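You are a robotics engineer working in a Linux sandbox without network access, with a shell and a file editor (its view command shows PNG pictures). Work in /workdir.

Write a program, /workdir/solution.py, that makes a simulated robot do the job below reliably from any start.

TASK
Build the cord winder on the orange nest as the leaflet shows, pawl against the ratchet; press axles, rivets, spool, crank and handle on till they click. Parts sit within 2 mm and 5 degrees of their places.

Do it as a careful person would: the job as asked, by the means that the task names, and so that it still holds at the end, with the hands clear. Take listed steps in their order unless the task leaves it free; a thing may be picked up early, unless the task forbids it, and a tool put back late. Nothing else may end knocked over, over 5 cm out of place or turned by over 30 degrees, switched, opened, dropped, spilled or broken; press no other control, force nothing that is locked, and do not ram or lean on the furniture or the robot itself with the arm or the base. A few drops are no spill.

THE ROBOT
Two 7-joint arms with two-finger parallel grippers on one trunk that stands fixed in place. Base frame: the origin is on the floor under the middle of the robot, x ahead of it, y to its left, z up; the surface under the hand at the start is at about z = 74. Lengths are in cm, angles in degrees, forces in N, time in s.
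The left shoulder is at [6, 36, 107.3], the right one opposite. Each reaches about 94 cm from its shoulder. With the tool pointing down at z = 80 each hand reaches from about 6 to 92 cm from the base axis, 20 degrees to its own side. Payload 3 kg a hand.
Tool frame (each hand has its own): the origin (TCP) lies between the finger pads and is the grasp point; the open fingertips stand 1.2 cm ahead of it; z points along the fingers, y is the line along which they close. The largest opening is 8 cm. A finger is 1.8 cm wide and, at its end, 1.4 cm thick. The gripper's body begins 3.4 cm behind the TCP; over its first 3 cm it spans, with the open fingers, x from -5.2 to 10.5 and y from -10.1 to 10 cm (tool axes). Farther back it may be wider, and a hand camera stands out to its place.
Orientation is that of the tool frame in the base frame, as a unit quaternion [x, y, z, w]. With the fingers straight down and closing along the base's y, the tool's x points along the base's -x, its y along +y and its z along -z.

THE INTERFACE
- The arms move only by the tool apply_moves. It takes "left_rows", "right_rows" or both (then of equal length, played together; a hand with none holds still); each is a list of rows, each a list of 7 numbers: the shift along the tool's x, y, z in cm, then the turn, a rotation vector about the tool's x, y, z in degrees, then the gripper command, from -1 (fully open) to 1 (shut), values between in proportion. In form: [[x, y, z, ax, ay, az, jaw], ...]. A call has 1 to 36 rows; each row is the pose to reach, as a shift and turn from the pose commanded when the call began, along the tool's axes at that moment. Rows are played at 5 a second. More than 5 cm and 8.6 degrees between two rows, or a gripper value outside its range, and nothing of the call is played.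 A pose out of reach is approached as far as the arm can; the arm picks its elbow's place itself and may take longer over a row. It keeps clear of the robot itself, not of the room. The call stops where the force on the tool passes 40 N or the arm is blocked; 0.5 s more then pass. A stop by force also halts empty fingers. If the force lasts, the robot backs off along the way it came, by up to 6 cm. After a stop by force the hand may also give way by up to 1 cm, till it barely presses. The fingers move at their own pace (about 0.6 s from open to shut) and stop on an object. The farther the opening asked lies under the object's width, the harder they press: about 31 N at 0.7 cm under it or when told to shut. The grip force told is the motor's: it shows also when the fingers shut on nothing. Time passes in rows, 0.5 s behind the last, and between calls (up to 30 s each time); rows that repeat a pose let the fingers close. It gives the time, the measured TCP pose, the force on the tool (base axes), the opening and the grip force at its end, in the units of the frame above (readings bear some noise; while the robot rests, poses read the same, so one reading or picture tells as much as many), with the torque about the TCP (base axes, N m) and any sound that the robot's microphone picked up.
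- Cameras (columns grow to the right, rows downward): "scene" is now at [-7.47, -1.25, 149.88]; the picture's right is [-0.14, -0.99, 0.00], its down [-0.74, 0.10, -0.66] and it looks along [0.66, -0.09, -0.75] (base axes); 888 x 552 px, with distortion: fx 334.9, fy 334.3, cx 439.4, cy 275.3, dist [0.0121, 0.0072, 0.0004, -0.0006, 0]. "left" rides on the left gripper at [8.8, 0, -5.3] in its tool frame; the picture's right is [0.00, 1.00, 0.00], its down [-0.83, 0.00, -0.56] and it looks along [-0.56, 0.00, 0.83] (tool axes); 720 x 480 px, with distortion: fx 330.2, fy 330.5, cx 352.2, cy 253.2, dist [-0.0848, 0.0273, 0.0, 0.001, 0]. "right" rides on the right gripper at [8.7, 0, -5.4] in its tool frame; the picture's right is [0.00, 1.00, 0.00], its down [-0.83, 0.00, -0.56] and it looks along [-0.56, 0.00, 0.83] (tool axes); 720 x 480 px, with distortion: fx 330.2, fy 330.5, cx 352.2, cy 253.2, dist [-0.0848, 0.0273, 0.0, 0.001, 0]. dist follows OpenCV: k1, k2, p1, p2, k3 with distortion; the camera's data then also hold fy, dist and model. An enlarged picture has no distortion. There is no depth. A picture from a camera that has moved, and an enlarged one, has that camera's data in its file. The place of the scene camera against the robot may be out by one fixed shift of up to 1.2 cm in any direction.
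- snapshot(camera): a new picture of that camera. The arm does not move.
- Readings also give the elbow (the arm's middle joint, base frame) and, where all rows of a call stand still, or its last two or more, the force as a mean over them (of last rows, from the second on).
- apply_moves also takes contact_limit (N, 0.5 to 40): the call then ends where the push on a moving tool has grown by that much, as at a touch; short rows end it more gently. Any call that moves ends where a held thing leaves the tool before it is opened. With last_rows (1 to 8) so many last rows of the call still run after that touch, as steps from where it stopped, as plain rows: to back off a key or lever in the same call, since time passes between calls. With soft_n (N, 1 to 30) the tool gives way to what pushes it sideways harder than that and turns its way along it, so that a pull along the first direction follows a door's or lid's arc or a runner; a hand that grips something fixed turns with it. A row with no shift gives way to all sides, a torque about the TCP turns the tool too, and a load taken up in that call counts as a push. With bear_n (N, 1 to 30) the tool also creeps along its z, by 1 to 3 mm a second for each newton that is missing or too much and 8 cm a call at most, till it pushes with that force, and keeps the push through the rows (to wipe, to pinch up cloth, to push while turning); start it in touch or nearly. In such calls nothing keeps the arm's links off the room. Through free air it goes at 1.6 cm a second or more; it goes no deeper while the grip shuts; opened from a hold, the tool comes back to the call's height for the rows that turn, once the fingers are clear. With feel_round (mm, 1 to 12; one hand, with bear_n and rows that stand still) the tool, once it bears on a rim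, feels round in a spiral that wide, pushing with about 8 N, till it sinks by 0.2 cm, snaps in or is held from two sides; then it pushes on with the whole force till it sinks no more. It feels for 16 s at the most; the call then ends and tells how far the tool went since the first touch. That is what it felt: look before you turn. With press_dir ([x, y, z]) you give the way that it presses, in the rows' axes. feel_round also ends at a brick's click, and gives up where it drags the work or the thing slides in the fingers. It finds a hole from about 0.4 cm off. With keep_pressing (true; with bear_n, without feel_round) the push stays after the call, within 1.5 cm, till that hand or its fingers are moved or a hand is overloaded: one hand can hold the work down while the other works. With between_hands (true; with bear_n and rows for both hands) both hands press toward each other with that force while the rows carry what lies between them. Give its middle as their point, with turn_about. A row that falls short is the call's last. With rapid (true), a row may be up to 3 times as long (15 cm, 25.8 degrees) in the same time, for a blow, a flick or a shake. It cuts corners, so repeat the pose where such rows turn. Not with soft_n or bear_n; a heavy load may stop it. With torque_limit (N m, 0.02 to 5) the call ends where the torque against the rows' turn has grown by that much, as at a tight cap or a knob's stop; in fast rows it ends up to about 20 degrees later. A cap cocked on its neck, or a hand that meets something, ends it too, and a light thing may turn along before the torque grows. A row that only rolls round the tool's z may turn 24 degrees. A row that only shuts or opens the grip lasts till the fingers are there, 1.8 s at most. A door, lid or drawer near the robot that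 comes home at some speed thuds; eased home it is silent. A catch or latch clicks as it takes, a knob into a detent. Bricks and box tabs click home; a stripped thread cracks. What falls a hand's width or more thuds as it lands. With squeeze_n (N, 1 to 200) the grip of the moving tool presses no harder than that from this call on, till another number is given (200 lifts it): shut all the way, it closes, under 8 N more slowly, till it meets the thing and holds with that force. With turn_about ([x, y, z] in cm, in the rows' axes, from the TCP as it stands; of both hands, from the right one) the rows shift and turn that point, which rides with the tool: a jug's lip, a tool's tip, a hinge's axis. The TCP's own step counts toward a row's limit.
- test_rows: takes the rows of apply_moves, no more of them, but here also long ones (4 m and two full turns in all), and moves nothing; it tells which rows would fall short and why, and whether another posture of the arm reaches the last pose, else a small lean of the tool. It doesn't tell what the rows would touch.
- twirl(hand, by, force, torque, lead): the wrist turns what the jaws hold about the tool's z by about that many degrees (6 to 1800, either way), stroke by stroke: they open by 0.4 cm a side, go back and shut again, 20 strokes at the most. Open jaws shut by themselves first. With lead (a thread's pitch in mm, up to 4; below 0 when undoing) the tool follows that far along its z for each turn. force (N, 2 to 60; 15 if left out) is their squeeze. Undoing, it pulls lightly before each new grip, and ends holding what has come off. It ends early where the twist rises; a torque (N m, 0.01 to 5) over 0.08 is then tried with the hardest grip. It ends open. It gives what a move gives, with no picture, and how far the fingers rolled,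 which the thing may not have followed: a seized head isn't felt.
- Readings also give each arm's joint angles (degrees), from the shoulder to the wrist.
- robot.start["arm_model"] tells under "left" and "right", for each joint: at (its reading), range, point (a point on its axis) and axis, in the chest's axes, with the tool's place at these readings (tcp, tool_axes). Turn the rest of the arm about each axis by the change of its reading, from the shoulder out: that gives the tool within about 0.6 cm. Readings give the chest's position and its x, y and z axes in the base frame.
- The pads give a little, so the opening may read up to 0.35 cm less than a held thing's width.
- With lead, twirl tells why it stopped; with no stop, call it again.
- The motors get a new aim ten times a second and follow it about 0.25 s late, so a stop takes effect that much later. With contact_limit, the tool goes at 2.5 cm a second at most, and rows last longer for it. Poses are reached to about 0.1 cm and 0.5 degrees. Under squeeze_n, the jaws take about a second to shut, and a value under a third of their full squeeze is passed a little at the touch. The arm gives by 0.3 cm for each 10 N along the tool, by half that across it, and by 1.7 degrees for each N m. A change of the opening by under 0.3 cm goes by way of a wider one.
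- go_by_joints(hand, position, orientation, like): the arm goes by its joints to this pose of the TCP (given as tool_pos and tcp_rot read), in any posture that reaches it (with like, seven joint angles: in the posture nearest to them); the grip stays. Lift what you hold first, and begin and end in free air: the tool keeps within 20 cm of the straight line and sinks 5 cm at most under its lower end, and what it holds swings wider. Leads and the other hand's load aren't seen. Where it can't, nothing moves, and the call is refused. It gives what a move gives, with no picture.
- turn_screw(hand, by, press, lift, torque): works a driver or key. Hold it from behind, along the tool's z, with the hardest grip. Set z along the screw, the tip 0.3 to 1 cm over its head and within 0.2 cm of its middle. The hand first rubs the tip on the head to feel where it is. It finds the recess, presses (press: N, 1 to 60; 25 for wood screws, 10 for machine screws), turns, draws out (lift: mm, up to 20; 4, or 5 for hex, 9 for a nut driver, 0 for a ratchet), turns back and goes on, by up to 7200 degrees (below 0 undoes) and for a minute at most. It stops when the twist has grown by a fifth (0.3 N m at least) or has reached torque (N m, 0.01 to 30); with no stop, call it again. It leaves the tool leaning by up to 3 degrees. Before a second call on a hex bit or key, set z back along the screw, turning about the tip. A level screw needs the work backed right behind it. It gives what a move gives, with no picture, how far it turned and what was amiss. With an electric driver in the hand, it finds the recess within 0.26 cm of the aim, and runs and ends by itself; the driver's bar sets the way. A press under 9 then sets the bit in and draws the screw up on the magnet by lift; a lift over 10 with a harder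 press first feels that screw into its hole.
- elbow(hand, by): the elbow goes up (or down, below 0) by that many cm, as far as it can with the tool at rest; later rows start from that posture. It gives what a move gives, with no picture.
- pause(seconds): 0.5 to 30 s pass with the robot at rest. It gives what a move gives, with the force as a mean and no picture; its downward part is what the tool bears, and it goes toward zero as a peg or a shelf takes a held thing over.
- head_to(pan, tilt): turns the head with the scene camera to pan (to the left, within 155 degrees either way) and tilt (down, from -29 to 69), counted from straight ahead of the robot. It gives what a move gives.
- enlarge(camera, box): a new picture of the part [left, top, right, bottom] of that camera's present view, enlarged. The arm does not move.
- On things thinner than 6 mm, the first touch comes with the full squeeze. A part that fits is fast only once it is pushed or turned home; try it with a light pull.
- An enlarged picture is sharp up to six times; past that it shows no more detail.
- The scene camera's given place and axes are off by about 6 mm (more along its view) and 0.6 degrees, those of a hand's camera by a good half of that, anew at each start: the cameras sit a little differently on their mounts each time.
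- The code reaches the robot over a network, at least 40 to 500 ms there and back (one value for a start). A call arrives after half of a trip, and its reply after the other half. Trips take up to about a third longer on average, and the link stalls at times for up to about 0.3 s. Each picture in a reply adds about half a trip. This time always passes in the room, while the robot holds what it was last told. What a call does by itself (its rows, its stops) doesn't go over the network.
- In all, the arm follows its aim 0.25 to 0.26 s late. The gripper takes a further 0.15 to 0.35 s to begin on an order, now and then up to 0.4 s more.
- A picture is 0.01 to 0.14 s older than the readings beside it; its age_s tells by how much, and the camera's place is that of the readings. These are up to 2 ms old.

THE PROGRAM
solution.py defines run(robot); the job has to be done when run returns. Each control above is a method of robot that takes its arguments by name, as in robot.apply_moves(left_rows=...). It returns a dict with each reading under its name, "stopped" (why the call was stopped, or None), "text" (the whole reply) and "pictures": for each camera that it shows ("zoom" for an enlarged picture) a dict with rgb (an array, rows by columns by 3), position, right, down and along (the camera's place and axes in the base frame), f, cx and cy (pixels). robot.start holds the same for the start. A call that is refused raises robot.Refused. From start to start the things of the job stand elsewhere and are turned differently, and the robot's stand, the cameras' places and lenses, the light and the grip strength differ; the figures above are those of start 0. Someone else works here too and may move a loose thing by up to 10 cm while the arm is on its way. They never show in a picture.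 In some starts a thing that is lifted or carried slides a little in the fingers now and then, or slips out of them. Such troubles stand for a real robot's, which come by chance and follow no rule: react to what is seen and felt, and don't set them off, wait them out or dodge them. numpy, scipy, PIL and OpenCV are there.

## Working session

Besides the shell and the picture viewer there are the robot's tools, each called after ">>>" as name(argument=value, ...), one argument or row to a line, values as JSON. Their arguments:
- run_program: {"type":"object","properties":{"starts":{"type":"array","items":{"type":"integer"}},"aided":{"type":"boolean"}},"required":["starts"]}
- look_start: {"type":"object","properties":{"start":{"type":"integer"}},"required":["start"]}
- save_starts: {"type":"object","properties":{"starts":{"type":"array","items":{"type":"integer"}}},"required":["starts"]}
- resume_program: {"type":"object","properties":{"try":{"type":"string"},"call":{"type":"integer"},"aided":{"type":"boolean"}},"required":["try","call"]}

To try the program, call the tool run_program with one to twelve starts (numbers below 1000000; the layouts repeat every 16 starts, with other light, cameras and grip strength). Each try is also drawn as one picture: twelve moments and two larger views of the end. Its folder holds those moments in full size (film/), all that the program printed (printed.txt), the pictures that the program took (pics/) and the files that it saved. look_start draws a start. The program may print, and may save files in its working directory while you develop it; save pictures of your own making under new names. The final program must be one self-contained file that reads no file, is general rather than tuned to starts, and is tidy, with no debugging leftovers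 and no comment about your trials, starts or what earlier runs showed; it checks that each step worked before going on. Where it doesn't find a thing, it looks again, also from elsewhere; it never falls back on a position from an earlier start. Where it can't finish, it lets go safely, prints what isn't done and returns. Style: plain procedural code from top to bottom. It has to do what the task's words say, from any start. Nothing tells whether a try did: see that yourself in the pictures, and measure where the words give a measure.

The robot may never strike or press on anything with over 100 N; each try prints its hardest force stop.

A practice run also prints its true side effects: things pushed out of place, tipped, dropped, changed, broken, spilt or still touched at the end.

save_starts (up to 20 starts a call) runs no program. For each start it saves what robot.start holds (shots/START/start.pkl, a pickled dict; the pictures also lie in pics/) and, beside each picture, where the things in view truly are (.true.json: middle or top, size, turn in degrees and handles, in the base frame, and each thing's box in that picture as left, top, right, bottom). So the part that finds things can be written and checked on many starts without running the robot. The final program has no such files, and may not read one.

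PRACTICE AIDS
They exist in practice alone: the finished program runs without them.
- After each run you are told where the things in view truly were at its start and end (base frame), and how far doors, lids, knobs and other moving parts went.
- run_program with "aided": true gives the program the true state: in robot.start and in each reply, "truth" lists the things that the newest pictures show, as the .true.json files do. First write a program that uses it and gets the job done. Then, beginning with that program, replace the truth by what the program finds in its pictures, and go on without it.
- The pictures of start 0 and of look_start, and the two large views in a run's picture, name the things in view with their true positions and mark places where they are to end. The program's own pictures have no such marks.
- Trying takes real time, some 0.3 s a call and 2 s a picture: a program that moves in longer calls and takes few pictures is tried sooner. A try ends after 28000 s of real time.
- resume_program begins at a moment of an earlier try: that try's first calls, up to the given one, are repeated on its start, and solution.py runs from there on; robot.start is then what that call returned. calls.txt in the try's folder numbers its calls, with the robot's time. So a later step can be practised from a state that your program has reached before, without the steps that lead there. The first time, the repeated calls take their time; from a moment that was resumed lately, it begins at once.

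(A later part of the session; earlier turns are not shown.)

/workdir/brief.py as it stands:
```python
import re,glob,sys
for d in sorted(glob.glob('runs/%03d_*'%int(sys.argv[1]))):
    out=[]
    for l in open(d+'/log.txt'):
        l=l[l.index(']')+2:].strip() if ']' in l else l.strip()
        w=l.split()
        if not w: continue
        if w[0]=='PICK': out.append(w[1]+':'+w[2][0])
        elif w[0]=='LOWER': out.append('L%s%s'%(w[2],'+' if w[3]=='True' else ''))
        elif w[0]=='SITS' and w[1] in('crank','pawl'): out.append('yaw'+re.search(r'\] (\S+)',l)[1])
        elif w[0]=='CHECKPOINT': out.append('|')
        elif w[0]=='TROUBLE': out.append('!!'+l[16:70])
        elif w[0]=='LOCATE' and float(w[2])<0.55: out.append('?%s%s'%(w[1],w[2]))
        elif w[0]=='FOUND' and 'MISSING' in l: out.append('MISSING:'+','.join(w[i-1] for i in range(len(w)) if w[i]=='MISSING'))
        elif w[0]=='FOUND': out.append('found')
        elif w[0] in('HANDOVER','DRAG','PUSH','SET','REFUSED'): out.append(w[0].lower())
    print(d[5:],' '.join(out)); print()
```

>>> run_program(
  starts=[106,96,101,104,110,111],
  aided=true,
)

```text
start 106: the program ran to its end; ended at 2440 s after 1672 calls; force stops 0; side effects: none; picture: runs/031_start106/film.png
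truly, at the start (base frame, cm): white gear case middle [80.9, 12.0, 75.7], turned -90.0 degrees; clear gear cover middle [79.8, -12.4, 75.3], turned 81.0 degrees; blue drive gear middle [69.4, -33.0, 75.8], turned 54.0 degrees; green idler gear middle [69.7, 7.7, 75.3], turned -80.0 degrees; yellow ratchet gear middle [64.5, -3.6, 77.0], turned -31.0 degrees; long black pawl middle [49.0, 15.9, 74.7], turned 169.0 degrees; brass spacer middle [63.1, 4.1, 75.6], turned 136.0 degrees; brass spacer middle [74.2, 7.7, 74.4], turned 117.0 degrees; steel axle middle [53.9, 8.9, 75.7], turned -173.0 degrees; steel axle middle [75.3, 35.5, 75.7], turned 60.0 degrees; steel axle middle [51.4, -0.2, 75.7], turned -152.0 degrees; steel axle middle [63.0, 14.2, 75.7], turned -150.0 degrees; black push rivet middle [55.6, 18.7, 74.9], turned 69.0 degrees; black push rivet middle [76.3, 18.1, 74.6], turned 94.0 degrees; black push rivet middle [56.2, -2.6, 74.9], turned -2.0 degrees; black push rivet middle [76.4, 28.4, 74.9], turned -162.0 degrees
truly, at the end (base frame, cm): white gear case middle [64.0, 1.5, 76.9], turned -90.0 degrees; clear gear cover middle [64.0, 1.5, 77.6], turned -90.0 degrees; blue drive gear middle [64.0, 5.9, 78.2], turned 119.0 degrees; green idler gear middle [64.0, 2.7, 77.0], turned -104.0 degrees; yellow ratchet gear middle [64.0, -0.3, 78.2], turned -91.0 degrees; long black pawl middle [64.0, -2.7, 77.0], turned -89.0 degrees; brass spacer middle [63.2, -3.1, 78.1], turned 121.0 degrees; brass spacer middle [64.0, 2.7, 78.1], turned 102.0 degrees; steel axle middle [64.0, 2.7, 77.3], turned 169.0 degrees; steel axle middle [63.2, -3.1, 77.3], turned 59.0 degrees; steel axle middle [64.0, -0.3, 77.3], turned -152.0 degrees; steel axle middle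 [64.0, 5.9, 77.3], turned 178.0 degrees; black push rivet middle [66.0, 8.5, 78.9], turned -11.0 degrees; black push rivet middle [62.2, 8.5, 78.9], turned 123.0 degrees; black push rivet middle [65.9, -5.5, 78.8], turned -134.0 degrees; black push rivet middle [62.1, -5.5, 78.9], turned 151.0 degrees
ALL DONE

start 96: the program ran to its end; ended at 2467 s after 1544 calls; force stops 0; side effects: none; picture: runs/031_start96/film.png
truly, at the start (base frame, cm): white gear case middle [75.5, 9.6, 75.7], turned -104.0 degrees; clear gear cover middle [75.2, -14.7, 75.3], turned 114.0 degrees; blue drive gear middle [61.5, -4.6, 77.0], turned -58.0 degrees; green idler gear middle [63.2, -24.5, 75.8], turned 115.0 degrees; yellow ratchet gear middle [56.6, -36.9, 76.4], turned -129.0 degrees; long black pawl middle [65.0, 23.7, 75.9], turned -92.0 degrees; brass spacer middle [49.9, 11.7, 74.4], turned -148.0 degrees; brass spacer middle [57.9, 4.8, 75.6], turned -85.0 degrees; steel axle middle [52.2, 7.3, 75.7], turned -171.0 degrees; steel axle middle [77.0, 22.5, 75.7], turned 107.0 degrees; steel axle middle [73.2, 27.4, 75.7], turned -6.0 degrees; steel axle middle [50.8, -5.2, 75.7], turned -164.0 degrees; black push rivet middle [68.2, 28.8, 74.9], turned 39.0 degrees; black push rivet middle [45.3, 19.4, 74.9], turned -146.0 degrees; black push rivet middle [57.1, -14.4, 74.9], turned 73.0 degrees; black push rivet middle [45.6, 27.7, 74.9], turned 61.0 degrees
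truly, at the end (base frame, cm): white gear case middle [59.1, -3.5, 76.9], turned -90.0 degrees; clear gear cover middle [59.1, -3.5, 77.6], turned -90.0 degrees; blue drive gear middle [59.1, 0.9, 78.2], turned -31.0 degrees; green idler gear middle [59.1, -2.3, 77.1], turned -175.0 degrees; yellow ratchet gear middle [59.1, -5.3, 78.2], turned -90.0 degrees; long black pawl middle [59.1, -7.7, 77.0], turned -90.0 degrees; brass spacer middle [58.2, -8.1, 78.1], turned 148.0 degrees; brass spacer middle [59.2, -2.3, 78.1], turned 3.0 degrees; steel axle middle [59.1, 0.9, 77.3], turned 160.0 degrees; steel axle middle [59.1, -5.3, 77.3], turned 76.0 degrees; steel axle middle [58.3, -8.1, 77.3], turned -48.0 degrees; steel axle middle [59.1, -2.3, 77.3], turned -148.0 degrees; black push rivet middle [57.1, -10.5, 78.9], turned 85.0 degrees; black push rivet middle [60.9, -10.5, 78.9], turned -177.0 degrees; black push rivet middle [61.0, 3.5, 78.9], turned 104.0 degrees; black push rivet middle [57.2, 3.5, 78.9], turned 89.0 degrees
ALL DONE

start 101: the program ran to its end; ended at 2480 s after 1613 calls; force stops 0; side effects: none; picture: runs/031_start101/film.png
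truly, at the start (base frame, cm): white gear case middle [80.9, 21.7, 75.7], turned -87.0 degrees; clear gear cover middle [78.6, -26.5, 75.3], turned 87.0 degrees; blue drive gear middle [56.9, -9.8, 75.8], turned 113.0 degrees; green idler gear middle [52.3, -2.8, 74.6], turned 96.0 degrees; yellow ratchet gear middle [55.5, -17.6, 75.8], turned 34.0 degrees; long black pawl middle [51.6, 31.0, 74.7], turned -48.0 degrees; brass spacer middle [55.0, 13.2, 74.4], turned -119.0 degrees; brass spacer middle [64.3, 2.0, 75.6], turned -86.0 degrees; steel axle middle [51.8, 10.3, 75.7], turned -158.0 degrees; steel axle middle [72.0, 14.3, 75.7], turned 139.0 degrees; steel axle middle [71.3, 0.1, 74.4], turned 90.0 degrees; steel axle middle [80.2, 35.6, 75.7], turned -7.0 degrees; black push rivet middle [69.8, 11.3, 74.9], turned 166.0 degrees; black push rivet middle [78.8, 2.2, 74.9], turned 14.0 degrees; black push rivet middle [42.9, 16.1, 74.9], turned -163.0 degrees; black push rivet middle [64.0, 35.9, 74.9], turned 145.0 degrees
truly, at the end (base frame, cm): white gear case middle [64.0, 1.5, 76.9], turned -90.0 degrees; clear gear cover middle [64.0, 1.5, 77.6], turned -90.0 degrees; blue drive gear middle [63.9, 5.8, 78.2], turned 170.0 degrees; green idler gear middle [64.0, 2.7, 77.0], turned 71.0 degrees; yellow ratchet gear middle [64.0, -0.3, 78.2], turned 95.0 degrees; long black pawl middle [64.0, -2.7, 77.0], turned -89.0 degrees; brass spacer middle [64.0, 2.7, 78.1], turned -109.0 degrees; brass spacer middle [63.2, -3.1, 78.1], turned -133.0 degrees; steel axle middle [64.0, -0.3, 77.3], turned -171.0 degrees; steel axle middle [64.0, 2.7, 77.3], turned 127.0 degrees; steel axle middle [64.0, 5.9, 77.3], turned 163.0 degrees; steel axle middle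 [63.2, -3.1, 77.3], turned -49.0 degrees; black push rivet middle [65.9, 8.5, 78.9], turned 76.0 degrees; black push rivet middle [65.9, -5.5, 78.8], turned -1.0 degrees; black push rivet middle [62.1, 8.5, 78.9], turned -132.0 degrees; black push rivet middle [62.1, -5.5, 78.9], turned 175.0 degrees
ALL DONE

start 104: the program ran to its end; ended at 2412 s after 1442 calls; force stops 0; side effects: none; picture: runs/031_start104/film.png
truly, at the start (base frame, cm): white gear case middle [81.0, 6.5, 75.7], turned -90.0 degrees; clear gear cover middle [80.9, -13.3, 75.3], turned -97.0 degrees; blue drive gear middle [61.3, -5.5, 77.0], turned -45.0 degrees; green idler gear middle [85.4, -39.7, 74.6], turned -20.0 degrees; yellow ratchet gear middle [73.4, -11.6, 75.8], turned 4.0 degrees; long black pawl middle [69.0, 16.8, 75.9], turned -56.0 degrees; brass spacer middle [82.1, 26.7, 74.4], turned -179.0 degrees; brass spacer middle [57.0, 7.4, 74.4], turned -120.0 degrees; steel axle middle [51.5, 7.2, 75.7], turned -155.0 degrees; steel axle middle [64.4, -15.3, 74.8], turned -134.0 degrees; steel axle middle [86.6, 22.4, 75.7], turned 109.0 degrees; steel axle middle [50.5, -12.4, 75.7], turned -142.0 degrees; black push rivet middle [69.8, 7.2, 74.9], turned 12.0 degrees; black push rivet middle [76.3, 23.7, 74.9], turned -39.0 degrees; black push rivet middle [50.2, 1.7, 74.9], turned -25.0 degrees; black push rivet middle [60.0, 29.5, 74.9], turned 53.0 degrees
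truly, at the end (base frame, cm): white gear case middle [64.0, -3.4, 76.9], turned -90.0 degrees; clear gear cover middle [64.0, -3.4, 77.6], turned -90.0 degrees; blue drive gear middle [64.0, 1.0, 78.2], turned -55.0 degrees; green idler gear middle [64.0, -2.2, 77.0], turned 62.0 degrees; yellow ratchet gear middle [64.0, -5.2, 78.2], turned 90.0 degrees; long black pawl middle [64.0, -7.7, 77.0], turned -95.0 degrees; brass spacer middle [63.2, -8.0, 78.1], turned 149.0 degrees; brass spacer middle [64.0, -2.2, 78.1], turned -120.0 degrees; steel axle middle [64.0, 1.0, 77.3], turned -170.0 degrees; steel axle middle [64.0, -2.2, 77.3], turned -150.0 degrees; steel axle middle [63.2, -8.0, 77.3], turned 36.0 degrees; black push rivet middle [65.9, 3.6, 78.8], turned 42.0 degrees; black push rivet middle [62.1, 3.6, 78.8], turned -85.0 degrees; black push rivet middle [65.9, -10.4, 78.9], turned -40.0 degrees; black push rivet middle [62.1, -10.4, 78.9], turned 71.0 degrees; spool of red cord middle [64.0, -5.2, 80.2], turned 132.0 degrees
ALL DONE

start 110: the program ran to its end; ended at 2443 s after 1561 calls; force stops 0; side effects: none; picture: runs/031_start110/film.png
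truly, at the start (base frame, cm): white gear case middle [77.1, 10.7, 75.7], turned -90.0 degrees; clear gear cover middle [76.0, -13.0, 75.3], turned -100.0 degrees; blue drive gear middle [58.2, 4.4, 77.0], turned 139.0 degrees; green idler gear middle [63.8, 19.4, 75.8], turned -151.0 degrees; yellow ratchet gear middle [49.6, -2.9, 75.8], turned -169.0 degrees; long black pawl middle [56.6, 24.4, 75.9], turned -158.0 degrees; brass spacer middle [59.8, 28.7, 75.6], turned -146.0 degrees; brass spacer middle [51.3, 12.0, 74.4], turned 95.0 degrees; steel axle middle [73.3, 33.0, 75.7], turned -101.0 degrees; steel axle middle [72.4, 21.8, 74.4], turned 69.0 degrees; steel axle middle [39.6, 3.9, 75.7], turned -154.0 degrees; steel axle middle [66.3, 12.5, 75.7], turned -45.0 degrees; black push rivet middle [60.9, 13.3, 74.9], turned 87.0 degrees; black push rivet middle [52.5, 6.8, 74.9], turned 11.0 degrees; black push rivet middle [66.7, 36.4, 74.9], turned -16.0 degrees; black push rivet middle [70.3, 10.3, 74.9], turned -146.0 degrees
truly, at the end (base frame, cm): white gear case middle [59.0, 1.5, 76.9], turned -90.0 degrees; clear gear cover middle [59.0, 1.5, 77.6], turned -90.0 degrees; blue drive gear middle [58.9, 5.9, 78.2], turned 135.0 degrees; green idler gear middle [59.0, 2.7, 77.1], turned 131.0 degrees; yellow ratchet gear middle [59.0, -0.3, 78.2], turned 90.0 degrees; long black pawl middle [59.0, -2.7, 77.1], turned -90.0 degrees; brass spacer middle [58.2, -3.1, 78.1], turned -119.0 degrees; brass spacer middle [59.0, 2.7, 78.1], turned 75.0 degrees; steel axle middle [58.2, -3.1, 77.3], turned -138.0 degrees; steel axle middle [59.0, -0.3, 77.3], turned 75.0 degrees; steel axle middle [59.0, 2.7, 77.3], turned -157.0 degrees; steel axle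 middle [59.0, 5.9, 77.3], turned -29.0 degrees; black push rivet middle [60.8, 8.5, 78.9], turned 87.0 degrees; black push rivet middle [60.9, -5.5, 78.9], turned -33.0 degrees; black push rivet middle [57.1, -5.5, 78.9], turned -76.0 degrees; black push rivet middle [57.1, 8.5, 78.8], turned -149.0 degrees
ALL DONE

start 111: the program ran to its end; ended at 2648 s after 1691 calls; force stops 0; side effects: none; picture: runs/031_start111/film.png
truly, at the start (base frame, cm): white gear case middle [74.1, 15.8, 75.7], turned 87.0 degrees; clear gear cover middle [76.0, -8.5, 75.3], turned -90.0 degrees; blue drive gear middle [72.0, -32.6, 75.8], turned -180.0 degrees; green idler gear middle [73.2, -25.8, 74.6], turned 65.0 degrees; yellow ratchet gear middle [59.2, -17.6, 77.0], turned 87.0 degrees; long black pawl middle [62.7, 22.6, 75.9], turned 55.0 degrees; brass spacer middle [53.6, 10.4, 74.6], turned 90.0 degrees; brass spacer middle [74.7, 34.2, 74.4], turned -35.0 degrees; steel axle middle [85.3, 25.5, 75.7], turned 53.0 degrees; steel axle middle [49.3, 8.0, 75.7], turned 110.0 degrees; steel axle middle [58.0, 13.8, 75.7], turned 105.0 degrees; steel axle middle [73.6, 30.6, 75.7], turned 46.0 degrees; black push rivet middle [44.0, 34.9, 74.9], turned -57.0 degrees; black push rivet middle [45.7, 8.9, 74.9], turned 179.0 degrees; black push rivet middle [41.9, 13.4, 74.9], turned -178.0 degrees; black push rivet middle [41.5, -10.4, 74.9], turned 5.0 degrees
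truly, at the end (base frame, cm): white gear case middle [59.0, 1.5, 76.9], turned -90.0 degrees; clear gear cover middle [59.0, 1.5, 77.6], turned -90.0 degrees; blue drive gear middle [59.0, 5.9, 78.2], turned -178.0 degrees; green idler gear middle [59.0, 2.7, 77.1], turned 130.0 degrees; yellow ratchet gear middle [59.0, -0.4, 78.2], turned 92.0 degrees; long black pawl middle [59.1, -2.7, 77.0], turned -89.0 degrees; brass spacer middle [59.0, 2.7, 78.1], turned 100.0 degrees; brass spacer middle [58.3, -3.1, 78.1], turned -34.0 degrees; steel axle middle [58.2, -3.1, 77.3], turned -20.0 degrees; steel axle middle [59.0, 2.7, 77.3], turned 89.0 degrees; steel axle middle [59.0, 5.9, 77.3], turned 92.0 degrees; steel axle middle [59.0, -0.3, 77.3], turned 15.0 degrees; black push rivet middle [57.1, -5.5, 78.9], turned 34.0 degrees; black push rivet middle [60.9, 8.5, 78.9], turned 164.0 degrees; black push rivet middle [57.1, 8.5, 78.9], turned -149.0 degrees; black push rivet middle [60.9, -5.5, 78.9], turned 18.0 degrees
ALL DONE
```

```bash
cd /workdir && python3 brief.py 031 | cut -c1-260 | head -120
```

```text
031_start101 found spacer:l set crank:l set case:l set case:r L-0.0 | axle:r handover L-0.07+ | axle:l L-0.05+ | axle:l L-0.02+ | axle:l L-0.06+ | blue:r L-0.07 | yellow:r L-0.06 | pawl:l L-0.08 yaw1.9 | green:l L0.19 green:l L-0.07 | yaw-0.7 yaw5.0 spacer:l L

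031_start104 found blue:r set case:l set case:r L0.17 | axle:l L-0.01+ | axle:l handover L-0.04+ | axle:r L-0.04+ | axle:l L-0.05+ | blue:l L-0.05 | yellow:r L-0.08 | pawl:l L-0.07 yaw1.0 | green:r L-0.11 | yaw-0.4 yaw4.5 spacer:l L-0.04 | spacer:l L-0.04 | co

031_start106 found spacer:l set yellow:r set case:l set case:l ?case0.14 found case:l L-0.0 | axle:l L-0.07+ | axle:l L-0.06+ | axle:r L-0.02+ | axle:l L-0.04+ | blue:r L-0.05 | yellow:r L-0.01 | pawl:r L-0.06 yaw1.0 | green:l set green:l L-0.11 | yaw0.1 yaw4.

031_start110 found blue:l set handle:r set case:l set case:l L-0.01 | axle:l L-0.06+ | axle:l L-0.03+ | axle:l handover L-0.12+ | axle:l L-0.05+ | blue:l L-0.07 | yellow:r L-0.08 | pawl:l L-0.05 yaw0.1 | green:l L-0.07 | yaw0.6 yaw5.5 spacer:l L-0.04 | spacer:

031_start111 found case:l ?case0.23 found case:l set case:l L-0.03 | axle:l L-0.08+ | axle:l L-0.07+ | axle:l L-0.06+ | axle:l L-0.09+ | blue:r L-0.05 | yellow:r L-0.06 | pawl:l L-0.08 yaw1.6 | green:r L1.44 | yaw1.5 yaw3.5 drag spacer:l set spacer:r set !!'th

031_start96 found blue:r set spacer:r set case:l set case:l L0.0 | axle:l L-0.03+ | axle:r L-0.06+ | axle:l L-0.06+ | axle:l L0.05+ | blue:l L-0.07 | yellow:r L-0.09 | pawl:l L-0.06 yaw0.7 | green:r L-0.04 | yaw0.0 yaw8.2 spacer:r L-0.01 | spacer:l L-0.06 | co
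```

```bash
cd /workdir && cat src/70_assembly.py
```

```text
# ---------------------------------------------------------------- seating a part

# Each step with its seat in the frame of the case.
STEPS = [("case", (0, 0, 0))] + [("axle", (*at, 0.38)) for at in BOSSES] \
    + [(kind, (*BOSSES[k], 1.23)) for kind, k in (("blue", 0), ("yellow", 2), ("pawl", 3), ("green", 1))] \
    + [("spacer", (*BOSSES[k], 2.53)) for k in (1, 3)] \
    + [("cover", (0, 0, 1.0))] + [("rivet", (*at, 2.7)) for at in POSTS] \
    + [("crank", (*BOSSES[0], 3.85)), ("spool", (*BOSSES[2], 3.85)), ("handle", (*CRANK_PIN, 1.6))]
# The height over its seat at which a part meets its hole or shaft.
ENTRY = {"case": 0.85, "axle": 0.62, "blue": 2.55, "yellow": 2.55, "green": 2.55, "pawl": 2.55, "spacer": 1.25,
         "cover": 1.55, "rivet": 1.0, "crank": 1.1, "spool": 1.1, "handle": 1.15}
CLICKING = ("axle", "rivet", "crank", "spool", "handle")
PRESSED = CLICKING + ("case", "cover")
PAWL_OUT, PAWL_IN = -9, 1
MESHING_TURNS = {"green": PITCH["green"] * np.array([1, -1, 0.3, 1.3, -0.3, -1.3, 0.5, -0.5, 1.5, -0.7, 0.7]),
                 "pawl": [-3, 3]}


def seating_pose(part, seat):
    """The best tool pose for seating a held part, or None where its grip does not allow it."""
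    T = seat @ spins(np.arange(0, 359, TURN_STEP.get(part["kind"], 15))) @ part["grip"]
    costs = seat_costs(shift(0, 0, 0.15) @ T, part["width"], relief())[part["hand"]]
    log("seating", part["kind"], round(costs.min(), 2))  #DBG
    return cheapest(part["hand"], T, costs, 5)[1] if part["firm"] else None


def threaded(kind, gap):
    """Whether a part that is so much too high has found its hole or shaft."""
    return gap < ENTRY[kind] - (0.7 if kind == "cover" else min(0.35, ENTRY[kind] / 4))


def press_home(hand, kind, T, forces=(16, 23, 30)):
    """Presses harder and harder till a click, or till a part without one is down; tells how much too high it stays."""
    clicks = W["clicks"]
    for newtons in forces:
        gap = tool(hand)[2, 3] - T[2, 3]
        if W["clicks"] > clicks or (gap < 0.15 and kind not in CLICKING) or (newtons > 16 and not threaded(kind, gap)):
            break
        press(hand, newtons)
    ease(hand)
    return tool(hand)[2, 3] - T[2, 3]


def lower(part, T):
    """Lowers a held part as far as it goes toward its seat, and tells how much too high it stays."""
    hand, kind, clicks = part["hand"], part["kind"], W["clicks"]
    gap = sink(hand, T)
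    if W["clicks"] == clicks:
        if kind in ("axle", "rivet") and gap < ENTRY[kind] + 0.25 or kind in ("case", "cover") and gap < 0.5:
            gap = press_home(hand, kind, T)
        elif kind in CLICKING and threaded(kind, gap):
            gap = press_home(hand, kind, T, [9])
    part["clicked"] = W["clicks"] > clicks
    log("LOWER", kind, round(gap, 2), part["clicked"])  #DBG
    return gap


def lower_again(part, T, rise):
    """Lifts a held part a little and lowers it toward another pose."""
    hand = part["hand"]
    above = shift(0, 0, tool(hand)[2, 3] - T[2, 3] + rise) @ T
    move(hand, shift(0, 0, rise) @ tool(hand), above, step=0.5)
    creep(hand, above, tries=2)
    return lower(part, T)


def turned(T, seat, angle):
    """A pose turned about a seat's axis."""
    return seat @ spin(angle) @ inverse(seat) @ T


def swing_in(pawl, seat):
    """Turns the held pawl on its axle till it lies against the ratchet."""
    hand = pawl["hand"]
    angle = PAWL_IN - heading(inverse(seat) @ tool(hand) @ inverse(pawl["grip"]))
    play(hand, [turned(W["aim"][hand], seat, angle * min(k / 6, 1)) for k in range(1, 9)])


def mount(part, seat, home):
    """Puts a held part on its seat; it stays in the hand where it does not find its hole or shaft."""
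    hand, kind, room = part["hand"], part["kind"], relief()
    T = first = turned(home, seat, PAWL_OUT * (kind == "pawl"))
    hover(hand, shift(0, 0, ENTRY[kind] + 1.2) @ T, room)
    creep(hand, shift(0, 0, ENTRY[kind] + 0.25) @ T, 0.8, tries=3)
    gap = lower(part, T)
    for angle in (0, 180, 60, 240, 120, 300):
        if not part["clicked"] and not threaded(kind, gap) and gap < ENTRY[kind] + 0.25:
            T = shift(apply(spin(angle + 150 + 30 * part["misses"]), [0.08 + 0.09 * part["misses"], 0, 0])) @ first
            gap = lower_again(part, T, 0.3)
    if not part["clicked"] and not threaded(kind, gap):
        move(hand, shift(0, 0, 3) @ tool(hand), step=0.5)
        return
    first = shift((tool(hand) - T)[:3, 3] * [1, 1, 0]) @ T
    for angle in MESHING_TURNS.get(kind, []):
        T = turned(first, seat, angle)
        if 0.2 < gap < 0.75 and room_cost(shift(0, 0, 0.15) @ T[None], (part["width"],), room) < 2:
            gap = lower_again(part, T, 0.45)
    ease(hand)
    if kind == "pawl":
        swing_in(part, seat)
    part["felt"] = part["clicked"] if kind in CLICKING else gap < 0.2
    log("MOUNTED", kind, round(gap, 2), part["felt"])  #DBG
    let_go(hand, part["width"] + 0.7)


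def push_down(part, seat):
    """Presses on top of a part that sits on its seat but is not home."""
    kind, clicks = part["kind"], W["clicks"]
    height = {"case": 1.0, "crank": 1.6}.get(kind, HEIGHT[kind])
    log("PUSH DOWN", kind)  #DBG
    room, top = relief(), apply(part["pose"], height * UP)
    poses = np.array([tool_frame(top + (TIP + 0.4) * UP, yaw) for yaw in ANY])
    costs = seat_costs(poses, 0, room)
    hand = min(SIDE, key=lambda name: costs[name].min())
    part["pushed"], T = True, cheapest(hand, poses, costs[hand])[1]
    if T is None:
        return
    hover(hand, T, room)
    set_jaws(hand, 0)
    creep(hand, T, 0.8, tries=2)
    T[2, 3] = seat[2, 3] + height + TIP
    sink(hand, T)
    gap = press_home(hand, kind, T) if W["clicks"] == clicks else 0
    part["pose"][2, 3] = seat[2, 3] + gap
    part["felt"] = W["clicks"] > clicks if kind in CLICKING else gap < 0.15
    move(hand, shift(0, 0, 3) @ tool(hand), step=0.7)


def the(kind):
    return next(part for part in W["parts"] if part["kind"] == kind)


def seat_of(kind, at):
    """The seat of a step; the handle's is taken a little to the side on which the ratchet holds the crank."""
    return the("crank")["pose"] @ shift(at) @ shift(-0.04, 0, 0) if kind == "handle" else W["case"] @ shift(at)


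def seen_on_seat(part, seat, views):
    """How a part lies against its seat in the pictures of the nest, and how well they agree with that."""
    kind = part["kind"]
    fine = fine_patches(part, apply(seat, MIDDLE[kind]), views)
    pose = fit_teeth(kind, fit(kind, seat, fine, (0.3, 0.2) + FINE, LEVEL, True), fine, LEVEL)
    part["fine"] = fine; log("SITS", kind, np.round((inverse(seat) @ pose)[:3, 3], 2), round(heading(inverse(seat) @ pose), 1), "agree %.2f crisp %.2f" % (agreement(kind, pose, fine), crispness(kind, pose, fine, TOOTHED.get(kind))), versus_truth(kind, pose)); record("seat", part, pose, len(views))  #DBG
    return inverse(seat) @ pose, (agreement(kind, pose, fine) + crispness(kind, pose, fine, TOOTHED.get(kind))) / 2


def near_seat(offset, height):
    return np.linalg.norm(offset[:2, 3]) < 0.3 and -0.3 < offset[2, 3] < height and tilt_of(offset) < 10


def accept(part, seat, offset, views):
    """Counts a part as seated, keeps the pictures for later comparison, and measures anew where the case is."""
    angle = heading(offset) * (part["kind"] not in ("case", "cover"))
    if part["kind"] == "crank":
        angle = np.degrees(apply(offset, (*CRANK_PIN, 2))[0] / -CRANK_PIN[1])
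    part["seat"] = inverse(W["case"]) @ seat @ spin(angle)
    W["before"] = [{key: value for key, value in view.items() if key != "change"} for view in views]
    fine = fine_patches(the("case"), middle_of(the("case")), W["before"])
    found = fit("case", W["case"], fine, (0.2,) + FINE, FLAT, True)
    log("CASE", np.round((inverse(W["nest"]) @ found)[:3, 3], 3), round(heading(inverse(W["nest"]) @ found), 2), round(merit("case", found, fine), 2), round(crispness("case", found, fine), 2), versus_truth("case", found))  #DBG
    if np.linalg.norm((found - W["nest"])[:2, 3]) < 0.35:
        W["case"] = found
    for part in W["parts"]:
        if "seat" in part:
            part["pose"] = W["case"] @ part["seat"]


def set_pawl(pawl):
    """Turns the seated pawl back against the ratchet where the pictures show that it has swung."""
    pawl["checked"], seat = True, pawl["pose"] @ spin(-heading(pawl["seat"]))
    for _ in range(3):
        seen = {angle: seen_on_seat(pawl, seat @ spin(angle), W["before"]) for angle in (0, PAWL_OUT)}
        angle = max(seen, key=lambda start: seen[start][1])
        angle += heading(seen[angle][0])
        log("PAWL at", round(angle, 1))  #DBG
        pawl["pose"] = seat @ spin(angle)
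        plan = not -3 < angle < 3.5 and plan_direct(pawl, seat, relief(pawl))
        if not plan:
            break
        if grasp(pawl, plan):
            swing_in(pawl, seat)
            let_go(plan["hand"], plan["width"] + 0.7)
        W["before"] = [{key: value for key, value in view.items() if key != "change"} for view in nest_views()]


# ---------------------------------------------------------------- the job

def loose_parts():
    return [part for part in W["parts"] if "seat" not in part and part["pose"] is not None]


def hands_clear():
    for hand in sorted(SIDE, key=lambda name: -tool(name)[2, 3]):
        park(hand, go if "ground" in W else travel)


def search_bench():
    """Looks for the parts whose places are not known, in turn on the nest and over the whole bench."""
    W["searches"] += 1
    if "before" in W and W["searches"] % 2:
        find_parts(nest_views())
    else:
        hands_clear()
        views = survey()
        for part in loose_parts():
            if "before" not in W or not on_nest(part):
                part["pose"] = None
        if "board" not in W:
            set_white(views)
            find_leaflet(views)
            map_ground()
        find_parts(views)
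    log("FOUND", " ".join(p["kind"] + (" MISSING" if p["pose"] is None else " %.2f" % p["score"]) for p in W["parts"] if "seat" not in p))  #DBG


def locate(part, views, seat=None):
    """Measures a loose part, and tells whether it is where it was thought to be."""
    kind = part["kind"]
    over_seat = seat is not None and np.linalg.norm((apply(seat, MIDDLE[kind]) - middle_of(part))[:2]) < 1
    pose, score = measure(part, views, [shift(0, 0, gap) @ seat for gap in np.arange(0, ENTRY[kind], 0.5) if over_seat])
    log("LOCATE", part["kind"], round(score, 2), np.round(pose[:3, 3], 2), round(tilt_of(pose)), versus_truth(part["kind"], pose)); record("near", part, pose, len(views))  #DBG
    enough = 0.25 if "change" in views[0] else {"case": 0.75, "cover": 0.6}.get(kind, 0.5) - 0.08 * part["doubts"]
    part.update(pose=pose if score > enough else None, felt=False)
    part["doubts"] = 0 if score > max(enough, 0.65) else part["doubts"] + (score <= enough)
    return score > enough


def make_room(part):
    """Takes up what is in the way of a part that cannot be gripped where it lies, or moves it with the fingertips."""
    plan = part["kind"] == "cover" and not on_nest(part) and plan_dragging(part)
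    if plan:
        return drag(part, plan)
    own = apply(part["pose"], SKIN[part["kind"]])
    gaps = [(gap_between(own, apply(other["pose"], SKIN[other["kind"]])), other)
            for other in loose_parts() if other is not part]
    for gap, other in sorted(gaps, key=lambda entry: entry[0] + 2 * entry[1]["lifts"]):
        in_the_way = gap + 2 * other["lifts"] < 6
        if in_the_way and plan_shifting(other, relief(other), 20) and locate(other, close_views(other)):
            plan = plan_shifting(other, relief(other), 20)
            if plan:
                return pick(other, plan)
    plan = plan_nudging(part)
    if not plan:
        part["pose"] = None
        raise Trouble(f"the {part['kind']} cannot be gripped where it lies")
    drag(part, plan)


def take_up(part, seat):
    """Takes a part up for a seat or, with none, to set it aside; the fingers turn a slim, lying part into line."""
    room, lying = relief(part), part["kind"] in SLIM and 60 < tilt_of(part["pose"]) < 120
    for skew in (0, -9, 9, -18, 18) if lying else (0,):
        lined = dict(part, pose=turned(part["pose"], shift(middle_of(part)), skew))
        plan = seat is not None and (plan_direct(lined, seat, room) or plan_shifting(lined, room, 6)
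                                     or plan_handover(lined, seat, room))
        plan = plan or plan_shifting(lined, room, 20)
        if plan and (skew == 0 or plan["opening"] > plan["width"] + 1):
            return pick(part, dict(plan, pose=lined["pose"]))
    make_room(part)


def deliver(part, seat):
    """Brings a held part nearer to a seat or, with none, sets it aside."""
    examine(part)
    home = None if seat is None else seating_pose(part, seat)
    if home is not None and part["misses"] < 2:
        part["misses"] += 1
        return mount(part, seat, home)
    part["misses"] = 0
    stands = release_pose(part["kind"], part["grip"], part["width"])[0] < 6
    if seat is None or stands or not hand_over(part, seat):
        set_down(part)


def advance(kind, at):
    """Does the next thing that a step needs, and tells whether the step is done."""
    if kind == "spacer" and "checked" not in the("pawl"):
        set_pawl(the("pawl"))
    loose = loose_parts()
    carried = [part for part in loose if "hand" in part]
    wanted = [part for part in loose if part["kind"] == kind]
    lost = sum(part["pose"] is None for part in W["parts"])
    if not carried and (not wanted or lost and W["searches"] < 2):
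        search_bench()
        return False
    seat = seat_of(kind, at)
    blocking = [part for part in loose if on_nest(part)]
    part = min(carried or blocking or wanted,
               key=lambda part: (not part.get("felt"), part["kind"] == kind,
                                 np.linalg.norm(middle_of(part) - seat[:3, 3])))
    if carried:
        deliver(part, seat if part["kind"] == kind and not any(other is not part for other in blocking) else None)
        return False
    views = nest_views() if blocking and ("before" in W or part.get("felt")) else close_views(part)
    if part["kind"] == kind and part.get("felt"):
        offset, score = seen_on_seat(part, seat, views)
        if score > 0.48 and near_seat(offset, 0.2) or score > 0.3 and kind in CLICKING:
            accept(part, seat, offset, views)
            return True
    if not locate(part, views, seat if part["kind"] == kind else None):
        return False
    offset = inverse(seat) @ part["pose"]
    on_seat = part["kind"] == kind and (kind in ROUND or abs(heading(offset)) < 15)
    if on_seat and kind in PRESSED and near_seat(offset, ENTRY[kind]) and not part.get("pushed"):
        push_down(part, seat)
    elif on_seat and near_seat(offset, 0.2):
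        accept(part, seat, offset, nest_views())
        return True
    else:
        take_up(part, seat if part["kind"] == kind else None)
    return False


def recover():
    """Draws both hands back from whatever they were at."""
    wait()
    for hand in SIDE:
        W["aim"][hand] = tool(hand)
        if gap_between(*(apply(tool(name), gripper_skin(width_of(name))) for name in SIDE)) < 3:
            move(hand, tool(hand) @ shift(0, 0, -5), step=0.7)
    for hand in SIDE:
        if tool(hand)[2, 3] < W["table"] + 14:
            move(hand, shift(0, 0, 5) @ tool(hand), step=0.7)


def install(kind, at):
    """Carries out one step, with new tries after whatever goes wrong."""
    W["searches"], troubles = 0, []
    for _ in range(70):
        try:
            if troubles and troubles[-1] is not None:
                recover()
            troubles.append(None)
            if advance(kind, at):
                return
        except Exception as trouble:
            log("TROUBLE", repr(trouble), "" if isinstance(trouble, Trouble) else __import__("traceback").format_exc())  #DBG
            troubles.append(trouble)
        if W["searches"] > 12 or sum(trouble is not None for trouble in troubles) > 9:
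            break
    raise Trouble(next((str(trouble) for trouble in troubles[::-1] if trouble),
                       f"the {kind} is lost or does not go in"))


def prepare():
    """Finds the nest and lists the parts, whose places are not yet known."""
    W["nest"] = W["case"] = calibrate(find_nest())
    W["table"] = W["nest"][2, 3] - PLATE
    W["parts"] = [{"kind": kind, "pose": None, "tried": [], "lifts": 0, "doubts": 0, "balks": 0,
                   "misses": 0, "nudges": 0}
                  for kind in COUNT for _ in range(COUNT[kind])]


def finish():
    """Sets down whatever is still held and takes both hands clear."""
    for action in [recover] + [partial(set_down, part) for part in loose_parts() if "hand" in part] + [hands_clear]:
        try:
            action()
        except Exception as trouble:
            print(f"While clearing the hands: {trouble}.")


def run(robot):
    begin(robot)
    left = list(STEPS)
    try:
        prepare()
        while left:
            install(*left[0])
            left.pop(0)
        print("The cord winder is built.")
    except Exception as trouble:
        print(f"Stopped: {trouble}. Not fitted: {', '.join(kind for kind, _ in left)}.")
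    finish()
```

```bash
cd /workdir && python3 brief.py 031 | fold -w 250 | head -60; for s in 96 101 104 106 110 111; do echo "== $s"; grep -n "PAWL\|SITS pawl\|MOUNTED pawl" runs/031_start$s/log.txt | cut -c1-220; done
```

```text
031_start101 found spacer:l set crank:l set case:l set case:r L-0.0 | axle:r handover L-0.07+ | axle:l L-0.05+ | axle:l L-0.02+ | axle:l L-0.06+ | blue:r L-0.07 | yellow:r L-0.06 | pawl:l L-0.08 yaw1.9 | green:l L0.19 green:l L-0.07 | yaw-0.7 yaw5.0 
spacer:l L0.0 | spacer:r L-0.04 | cover:r L1.43 L1.4 L-0.04 | rivet:l L-0.0+ | rivet:l L-0.01+ | rivet:l L-0.02+ | rivet:l handover L0.04+ | crank:l L-0.06+ yaw1.1 | spool:r L-0.04+ | handle:l L-0.08+ |

031_start104 found blue:r set case:l set case:r L0.17 | axle:l L-0.01+ | axle:l handover L-0.04+ | axle:r L-0.04+ | axle:l L-0.05+ | blue:l L-0.05 | yellow:r L-0.08 | pawl:l L-0.07 yaw1.0 | green:r L-0.11 | yaw-0.4 yaw4.5 spacer:l L-0.04 | spacer:l L
-0.04 | cover:r L-0.01 | rivet:l L0.0+ | rivet:r L0.03+ | rivet:l L0.01+ | rivet:l L1.27 L0.01+ | crank:r L-0.01+ yaw-0.2 | spool:r L-0.04+ | handle:r L-0.06+ |

031_start106 found spacer:l set yellow:r set case:l set case:l ?case0.14 found case:l L-0.0 | axle:l L-0.07+ | axle:l L-0.06+ | axle:r L-0.02+ | axle:l L-0.04+ | blue:r L-0.05 | yellow:r L-0.01 | pawl:r L-0.06 yaw1.0 | green:l set green:l L-0.11 | ya
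w0.1 yaw4.6 spacer:l L-0.05 | spacer:r L-0.02 | cover:r L0.07 | rivet:l L0.02+ | rivet:l handover L0.07+ | rivet:l handover set rivet:l handover L0.02+ | rivet:l L0.01+ | crank:l L-0.04+ yaw0.1 | spool:r L-0.05+ | handle:l L-0.07+ |

031_start110 found blue:l set handle:r set case:l set case:l L-0.01 | axle:l L-0.06+ | axle:l L-0.03+ | axle:l handover L-0.12+ | axle:l L-0.05+ | blue:l L-0.07 | yellow:r L-0.08 | pawl:l L-0.05 yaw0.1 | green:l L-0.07 | yaw0.6 yaw5.5 spacer:l L-0.04
 | spacer:l L-0.05 | cover:r L-0.04 | rivet:l L0.04+ | rivet:l L-0.04+ | rivet:l L0.01+ | rivet:l set rivet:r L0.0+ | crank:r L0.02+ yaw0.3 | spool:r L-0.04+ | handle:l L-0.03+ |

031_start111 found case:l ?case0.23 found case:l set case:l L-0.03 | axle:l L-0.08+ | axle:l L-0.07+ | axle:l L-0.06+ | axle:l L-0.09+ | blue:r L-0.05 | yellow:r L-0.06 | pawl:l L-0.08 yaw1.6 | green:r L1.44 | yaw1.5 yaw3.5 drag spacer:l set spacer:r
 set !!'the spacer slipped out of the fingers') found spacer:l L-0.01 | spacer:l L-0.09 | drag cover:r L0.01 | rivet:l L0.96 L-0.05+ | rivet:r L0.01+ | rivet:l L0.02+ | rivet:l !!'the rivet slipped out of the fingers') found rivet:l handover L0.04+ |
 crank:r L-0.0+ yaw1.4 | spool:r L-0.05+ | handle:l L-0.04+ |

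031_start96 found blue:r set spacer:r set case:l set case:l L0.0 | axle:l L-0.03+ | axle:r L-0.06+ | axle:l L-0.06+ | axle:l L0.05+ | blue:l L-0.07 | yellow:r L-0.09 | pawl:l L-0.06 yaw0.7 | green:r L-0.04 | yaw0.0 yaw8.2 spacer:r L-0.01 | spacer:l L
-0.06 | cover:r L-0.06 | rivet:r handover L0.0+ | rivet:l L0.05+ | rivet:l L0.04+ | rivet:l L0.02+ | crank:l set crank:l L0.05+ yaw9.7 | spool:r L-0.06+ | handle:r L-0.01+ |

== 96
799:[ 909  1194 v120] MOUNTED pawl -0.06 True
809:[ 924  1219 v123] SITS pawl [ 0.01  0.02 -0.06] 0.7 agree 0.80 crisp 0.93 TRUTH d [ 0.04 -0.02  0.02] tilt 0.0/0 yaw -90.4/-90.0
901:[1012  1332 v132] SITS pawl [ 0.01  0.02 -0.04] 0.0 agree 0.00 crisp 0.95 TRUTH d [ 0.01 -0.03  0.04] tilt 0.0/1 yaw -91.2/-90.0
902:[1012  1332 v132] SITS pawl [ 0.01  0.02 -0.03] 8.2 agree 0.00 crisp 0.94 TRUTH d [ 0.02 -0.04  0.05] tilt 0.0/1 yaw -92.0/-90.0
903:[1012  1332 v132] PAWL at 0.0
== 101
829:[ 915  1205 v122] MOUNTED pawl -0.08 True
836:[ 926  1226 v125] SITS pawl [ 0.11 -0.02 -0.1 ] 1.9 agree 0.74 crisp 0.91 TRUTH d [-0.03 -0.08  0.03] tilt 0.0/2 yaw -88.3/-88.0
1005:[1094  1428 v139] SITS pawl [ 0.01  0.01 -0.04] -0.7 agree 0.00 crisp 0.92 TRUTH d [-0.   -0.03  0.08] tilt 0.0/2 yaw -90.3/-88.0
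1006:[1095  1428 v139] SITS pawl [-0.    0.   -0.03] 5.0 agree 0.00 crisp 0.89 TRUTH d [ 0.01 -0.07  0.09] tilt 0.0/2 yaw -93.6/-88.0
1007:[1095  1428 v139] PAWL at -0.7
== 104
782:[ 906  1206 v117] MOUNTED pawl -0.07 True
792:[ 921  1234 v120] SITS pawl [-0.01  0.01 -0.11] 1.0 agree 0.78 crisp 0.89 TRUTH d [-0.02 -0.08 -0.02] tilt 0.0/1 yaw -88.6/-89.0
885:[1005  1353 v129] SITS pawl [-0.02  0.02 -0.04] -0.4 agree 0.00 crisp 0.94 TRUTH d [ 0.02 -0.02  0.05] tilt 0.0/1 yaw -90.1/-89.0
886:[1006  1353 v129] SITS pawl [-0.02  0.01 -0.02] 4.5 agree 0.00 crisp 0.90 TRUTH d [ 0.03 -0.08  0.06] tilt 0.0/1 yaw -94.2/-89.0
887:[1006  1353 v129] PAWL at -0.4
== 106
880:[ 959  1183 v143] MOUNTED pawl -0.06 True
890:[ 972  1206 v146] SITS pawl [ 0.   -0.03 -0.06] 1.0 agree 0.79 crisp 0.90 TRUTH d [-0.04 -0.05 -0.02] tilt 0.0/1 yaw -89.1/-88.0
1019:[1102  1364 v160] SITS pawl [-0.    0.01 -0.04] 0.1 agree 0.00 crisp 0.91 TRUTH d [ 0.   -0.02 -0.  ] tilt 0.0/2 yaw -90.4/-89.0
1020:[1102  1364 v160] SITS pawl [-0.   -0.   -0.03] 4.6 agree 0.00 crisp 0.85 TRUTH d [ 0.02 -0.08  0.  ] tilt 0.0/2 yaw -94.9/-89.0
1021:[1102  1364 v160] PAWL at 0.1
== 110
845:[ 964  1246 v122] MOUNTED pawl -0.05 True
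853:[ 975  1267 v125] SITS pawl [ 0.05  0.01 -0.09] 0.1 agree 0.81 crisp 0.84 TRUTH d [-0.02 -0.05  0.05] tilt 0.0/2 yaw -89.2/-88.0
941:[1062  1376 v134] SITS pawl [ 0.03 -0.01  0.02] 0.6 agree 0.00 crisp 0.90 TRUTH d [ 0.   -0.04  0.16] tilt 0.0/2 yaw -89.3/-88.0
942:[1063  1376 v134] SITS pawl [ 0.01 -0.01 -0.01] 5.5 agree 0.00 crisp 0.83 TRUTH d [ 0.03 -0.08  0.13] tilt 0.0/2 yaw -93.4/-88.0
943:[1063  1376 v134] PAWL at 0.6
== 111
794:[ 932  1159 v133] MOUNTED pawl -0.08 True
801:[ 944  1179 v136] SITS pawl [ 0.02  0.02 -0.07] 1.6 agree 0.81 crisp 0.88 TRUTH d [ 0.02 -0.05 -0.01] tilt 0.0/1 yaw -88.4/-87.0
882:[1027  1303 v148] SITS pawl [ 0.    0.04 -0.01] 1.5 agree 0.00 crisp 0.91 TRUTH d [ 0.03 -0.03  0.05] tilt 0.0/1 yaw -88.5/-87.0
883:[1027  1303 v148] SITS pawl [-0.01  0.04 -0.02] 3.5 agree 0.00 crisp 0.82 TRUTH d [ 0.07 -0.13  0.04] tilt 0.0/1 yaw -95.5/-87.0
884:[1027  1303 v148] PAWL at 1.5
```

```bash
cd /workdir && cat dbg.py; grep -n "crank" runs/031_start96/log.txt | tail -30 | cut -c1-230
```

```text
# ---------------------------------------------------------------- debug (dev build only)
import pickle as _pickle, time as _time, os as _os
_T0 = _time.time()
_KEPT = []
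_LOG = []


def log(*a):
    if not _LOG:
        _LOG.append(open("log.txt", "w") if W.get("robot") is not None else __import__("sys").stdout)
    with np.printoptions(suppress=True, linewidth=250):
        print("[%4.0f %5.0f v%d]" % (_time.time() - _T0, W.get("reply", {}).get("clock", 0), len(_KEPT)), *a, file=_LOG[0], flush=True)


def extra(reply):
    known = ("left", "right", "chest", "head", "clock", "stopped", "text", "truth", "pictures")
    return {k: v for k, v in reply.items() if not k.startswith(known)} or ""


def keep(view):
    _KEPT.append({k: v for k, v in view.items() if k != "rgb"})
    _pickle.dump((_KEPT, W["camera"]), open("views.pkl", "wb"))


class Counted:
    def __init__(s, robot, n=0):
        s.robot, s.n, s.start, s.Refused, s.truth = robot, n, robot.start, robot.Refused, robot.start.get("truth")

    def __getattr__(s, k):
        def call(**kw):
            r = getattr(s.robot, k)(**kw)
            s.n += 1
            s.truth = r.get("truth") or s.truth
            return r
        return call


def dump(name):
    log("CHECKPOINT", name, "call", W["robot"].n)
    _pickle.dump({**{k: v for k, v in W.items() if k not in ("robot", "views", "ground")}, "calls": W["robot"].n}, open(name + ".pkl", "wb"))


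def restore(robot, path):
    W.clear()
    W.update(_pickle.load(open(path, "rb")))
    W["robot"] = Counted(robot, W["calls"])
    if "board" in W: map_ground()


_NAME = {'white gear case': 'case', 'clear gear cover': 'cover', 'blue drive gear': 'blue', 'green idler gear': 'green', 'yellow ratchet gear': 'yellow', 'long black pawl': 'pawl', 'brass spacer': 'spacer', 'steel axle': 'axle', 'black push rivet': 'rivet'}


def versus_truth(kind, pose):
    t = getattr(W.get("robot"), "truth", None)
    if not t: return ""
    P = np.vstack(SHAPE[kind]); c = apply(pose, (P.min(0) + P.max(0)) / 2)
    ths = [x for x in (t["things"] if isinstance(t, dict) else t) if _NAME.get(x["name"]) == kind]
    if not ths: return ""
    th = min(ths, key=lambda x: np.linalg.norm(c - x["centre"]))
    return f"TRUTH d {np.round(c - th['centre'], 2)} tilt {tilt_of(pose):.1f}/{th['tilt']} yaw {heading(pose):.1f}/{th['yaw']}"


def overlay(v, kind, pose, pieces=None, size=240):
    k = size / v['rgb'].shape[1]
    im = cv2.resize(np.ascontiguousarray((255 * (v['rgb'] / 255.) ** 0.75).astype(np.uint8)), None, fx=k, fy=k, interpolation=cv2.INTER_CUBIC)
    lk = cv2.resize(np.dstack([np.uint8(127 + 127 * v['like'])] * 3), None, fx=k, fy=k, interpolation=cv2.INTER_NEAREST)
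    if pose is not None:
        _, px, _, _ = outline(v, pieces or SHAPE[kind], pose, 300)
        for p in (px + 0.5) * k - 0.5:
            for a in (im, lk): cv2.circle(a, (int(p[0] * 16), int(p[1] * 16)), 8, (255, 0, 255), -1, shift=4)
    return im, lk


def record(tag, part, pose, n):
    """Saves the state and an overlay of a measurement."""
    fine = part.pop("fine", None)
    name = f"o{len(_KEPT):03d}_{tag}_{part['kind']}"
    _pickle.dump(({k: v for k, v in W.items() if k not in ("robot", "ground") and (k != "before" or on_nest(part) and tag != "hand")}, [p is part for p in W["parts"]].index(True), len(_KEPT) - n, len(_KEPT), pose), open(name + ".pkl", "wb"))
    if fine:
        o = [overlay(v, part["kind"], pose, TOOTHED.get(part["kind"]), 300) for v in fine]
        cv2.imwrite(name + ".jpg", np.hstack([x[0] for x in o] + [x[1] for x in o])[..., ::-1])


def log_hand(part, pose, score, views):
    T = views[0]["hands"][0][0]; old = T @ inverse(part["grip"]); m = MIDDLE[part["kind"]]
    log("IN HAND", part["kind"], "score", round(score, 2), "moved(tool)", np.round(T[:3, :3].T @ (apply(pose, m) - apply(old, m)), 3), np.round(T[:3, :3].T @ rotation_of(pose @ inverse(old)), 1), versus_truth(part["kind"], pose))
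    record("hand", part, pose, len(views))


def guarded(f):
    try:
        f()
    except Exception:
        import traceback
        t = traceback.format_exc(); log(t); print(t[-400:]); dump("crash")
58:[ 150   151 v35] merits crank [(0, 0.8), (14, 0.76), (18, 0.77), (103, 0.68), (90, 0.92), (167, 0.64)]
59:[ 153   151 v35] merits crank [(0, 0.51), (11, 0.33), (34, 0.66), (87, 0.6), (91, 0.66), (156, 0.32)]
63:[ 160   151 v35] merits crank [(0, 0.32), (5, 0.31), (26, 0.14), (94, 0.23), (90, 0.19), (168, 0.29)]
67:[ 169   151 v35] merits crank [(0, 0.31), (1, 0.25), (18, 0.23), (93, 0.21), (85, 0.31), (159, 0.2)]
71:[ 177   151 v35] merits crank [(0, 0.3), (12, 0.17), (26, 0.14), (92, 0.22), (86, 0.28), (157, 0.12)]
75:[ 186   151 v35] merits crank [(0, 0.23), (6, 0.14), (27, 0.07), (90, 0.12), (86, 0.1), (154, 0.05)]
79:[ 194   151 v35] merits crank [(0, 0.23), (7, 0.13), (24, 0.09), (88, 0.15), (92, 0.15), (157, 0.06)]
83:[ 203   151 v35] merits crank [(0, 0.27), (3, 0.16), (19, 0.08), (93, 0.21), (89, 0.2), (166, 0.22)]
87:[ 211   151 v35] merits crank [(0, 0.35), (1, 0.29), (20, 0.13), (83, 0.21), (93, 0.17), (160, 0.16)]
91:[ 217   151 v35] merits crank [(0, 0.3), (11, 0.29), (30, 0.12), (93, 0.21), (87, 0.27), (163, 0.21)]
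95:[ 220   151 v35] FOUND case 1.00 spool 0.99 blue 0.98 green 0.92 yellow 0.91 handle 0.99 spacer 0.95 spacer 0.89 cover 0.90 crank 0.92 pawl 0.96 rivet 0.93 rivet 0.95 rivet 0.93 rivet 0.85 axle 0.96 axle 0.95 axle 0.93 axle 0.8
1426:[1631  2113 v200] merits crank [(0, 0.74), (13, 0.72), (24, 0.75), (100, 0.7), (90, 0.91), (163, 0.63), (90, 0.91)]
1427:[1631  2113 v200] merits crank [(0, 0.66), (15, 0.62), (24, 0.67), (99, 0.6), (90, 0.88), (161, 0.53), (90, 0.88)]
1428:[1631  2113 v200] LOCATE crank 0.85 [65.06  0.71 75.08] 90 
1429:[1634  2113 v200] PICK crank left cost 3.66 w 4.66 lean 21 tip [-0.42 -1.31  1.14]
1432:[1638  2121 v201] still there crank 0.82 0.95
1451:[1654  2146 v203] IN HAND crank score 0.95 moved(tool) [ 0.051 -0.012 -0.023] [-0.2  0.   0.1] 
1452:[1654  2146 v203] seating crank inf
1453:[1654  2146 v203] SET DOWN crank 1.78 [44.3 -1.9 76.2]
1474:[1679  2188 v206] merits crank [(0, 0.74), (23, 0.91), (24, 0.91), (76, 0.59), (82, 0.7), (175, 0.65), (23, 0.91)]
1475:[1680  2188 v206] merits crank [(0, 0.64), (24, 0.9), (24, 0.9), (75, 0.52), (81, 0.63), (177, 0.56), (24, 0.9)]
1476:[1680  2188 v206] LOCATE crank 0.81 [45.2  -2.57 74.45] 25 
1477:[1681  2188 v206] PICK crank left cost 1.46 w 2.16 lean 10 tip [-0.   -0.12  0.27]
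1482:[1687  2202 v207] still there crank 0.89 0.92
1496:[1701  2220 v209] IN HAND crank score 0.96 moved(tool) [ 0.133  0.048 -0.113] [-1.6  4.1 -0.1] 
1497:[1701  2220 v209] seating crank 0.79
1521:[1733  2243 v209] LOWER crank 0.05 True
1523:[1737  2244 v209] MOUNTED crank 0.05 True
1532:[1752  2269 v212] SITS crank [ 0.07 -0.01 -0.01] 9.7 agree 0.91 crisp 0.93 
```

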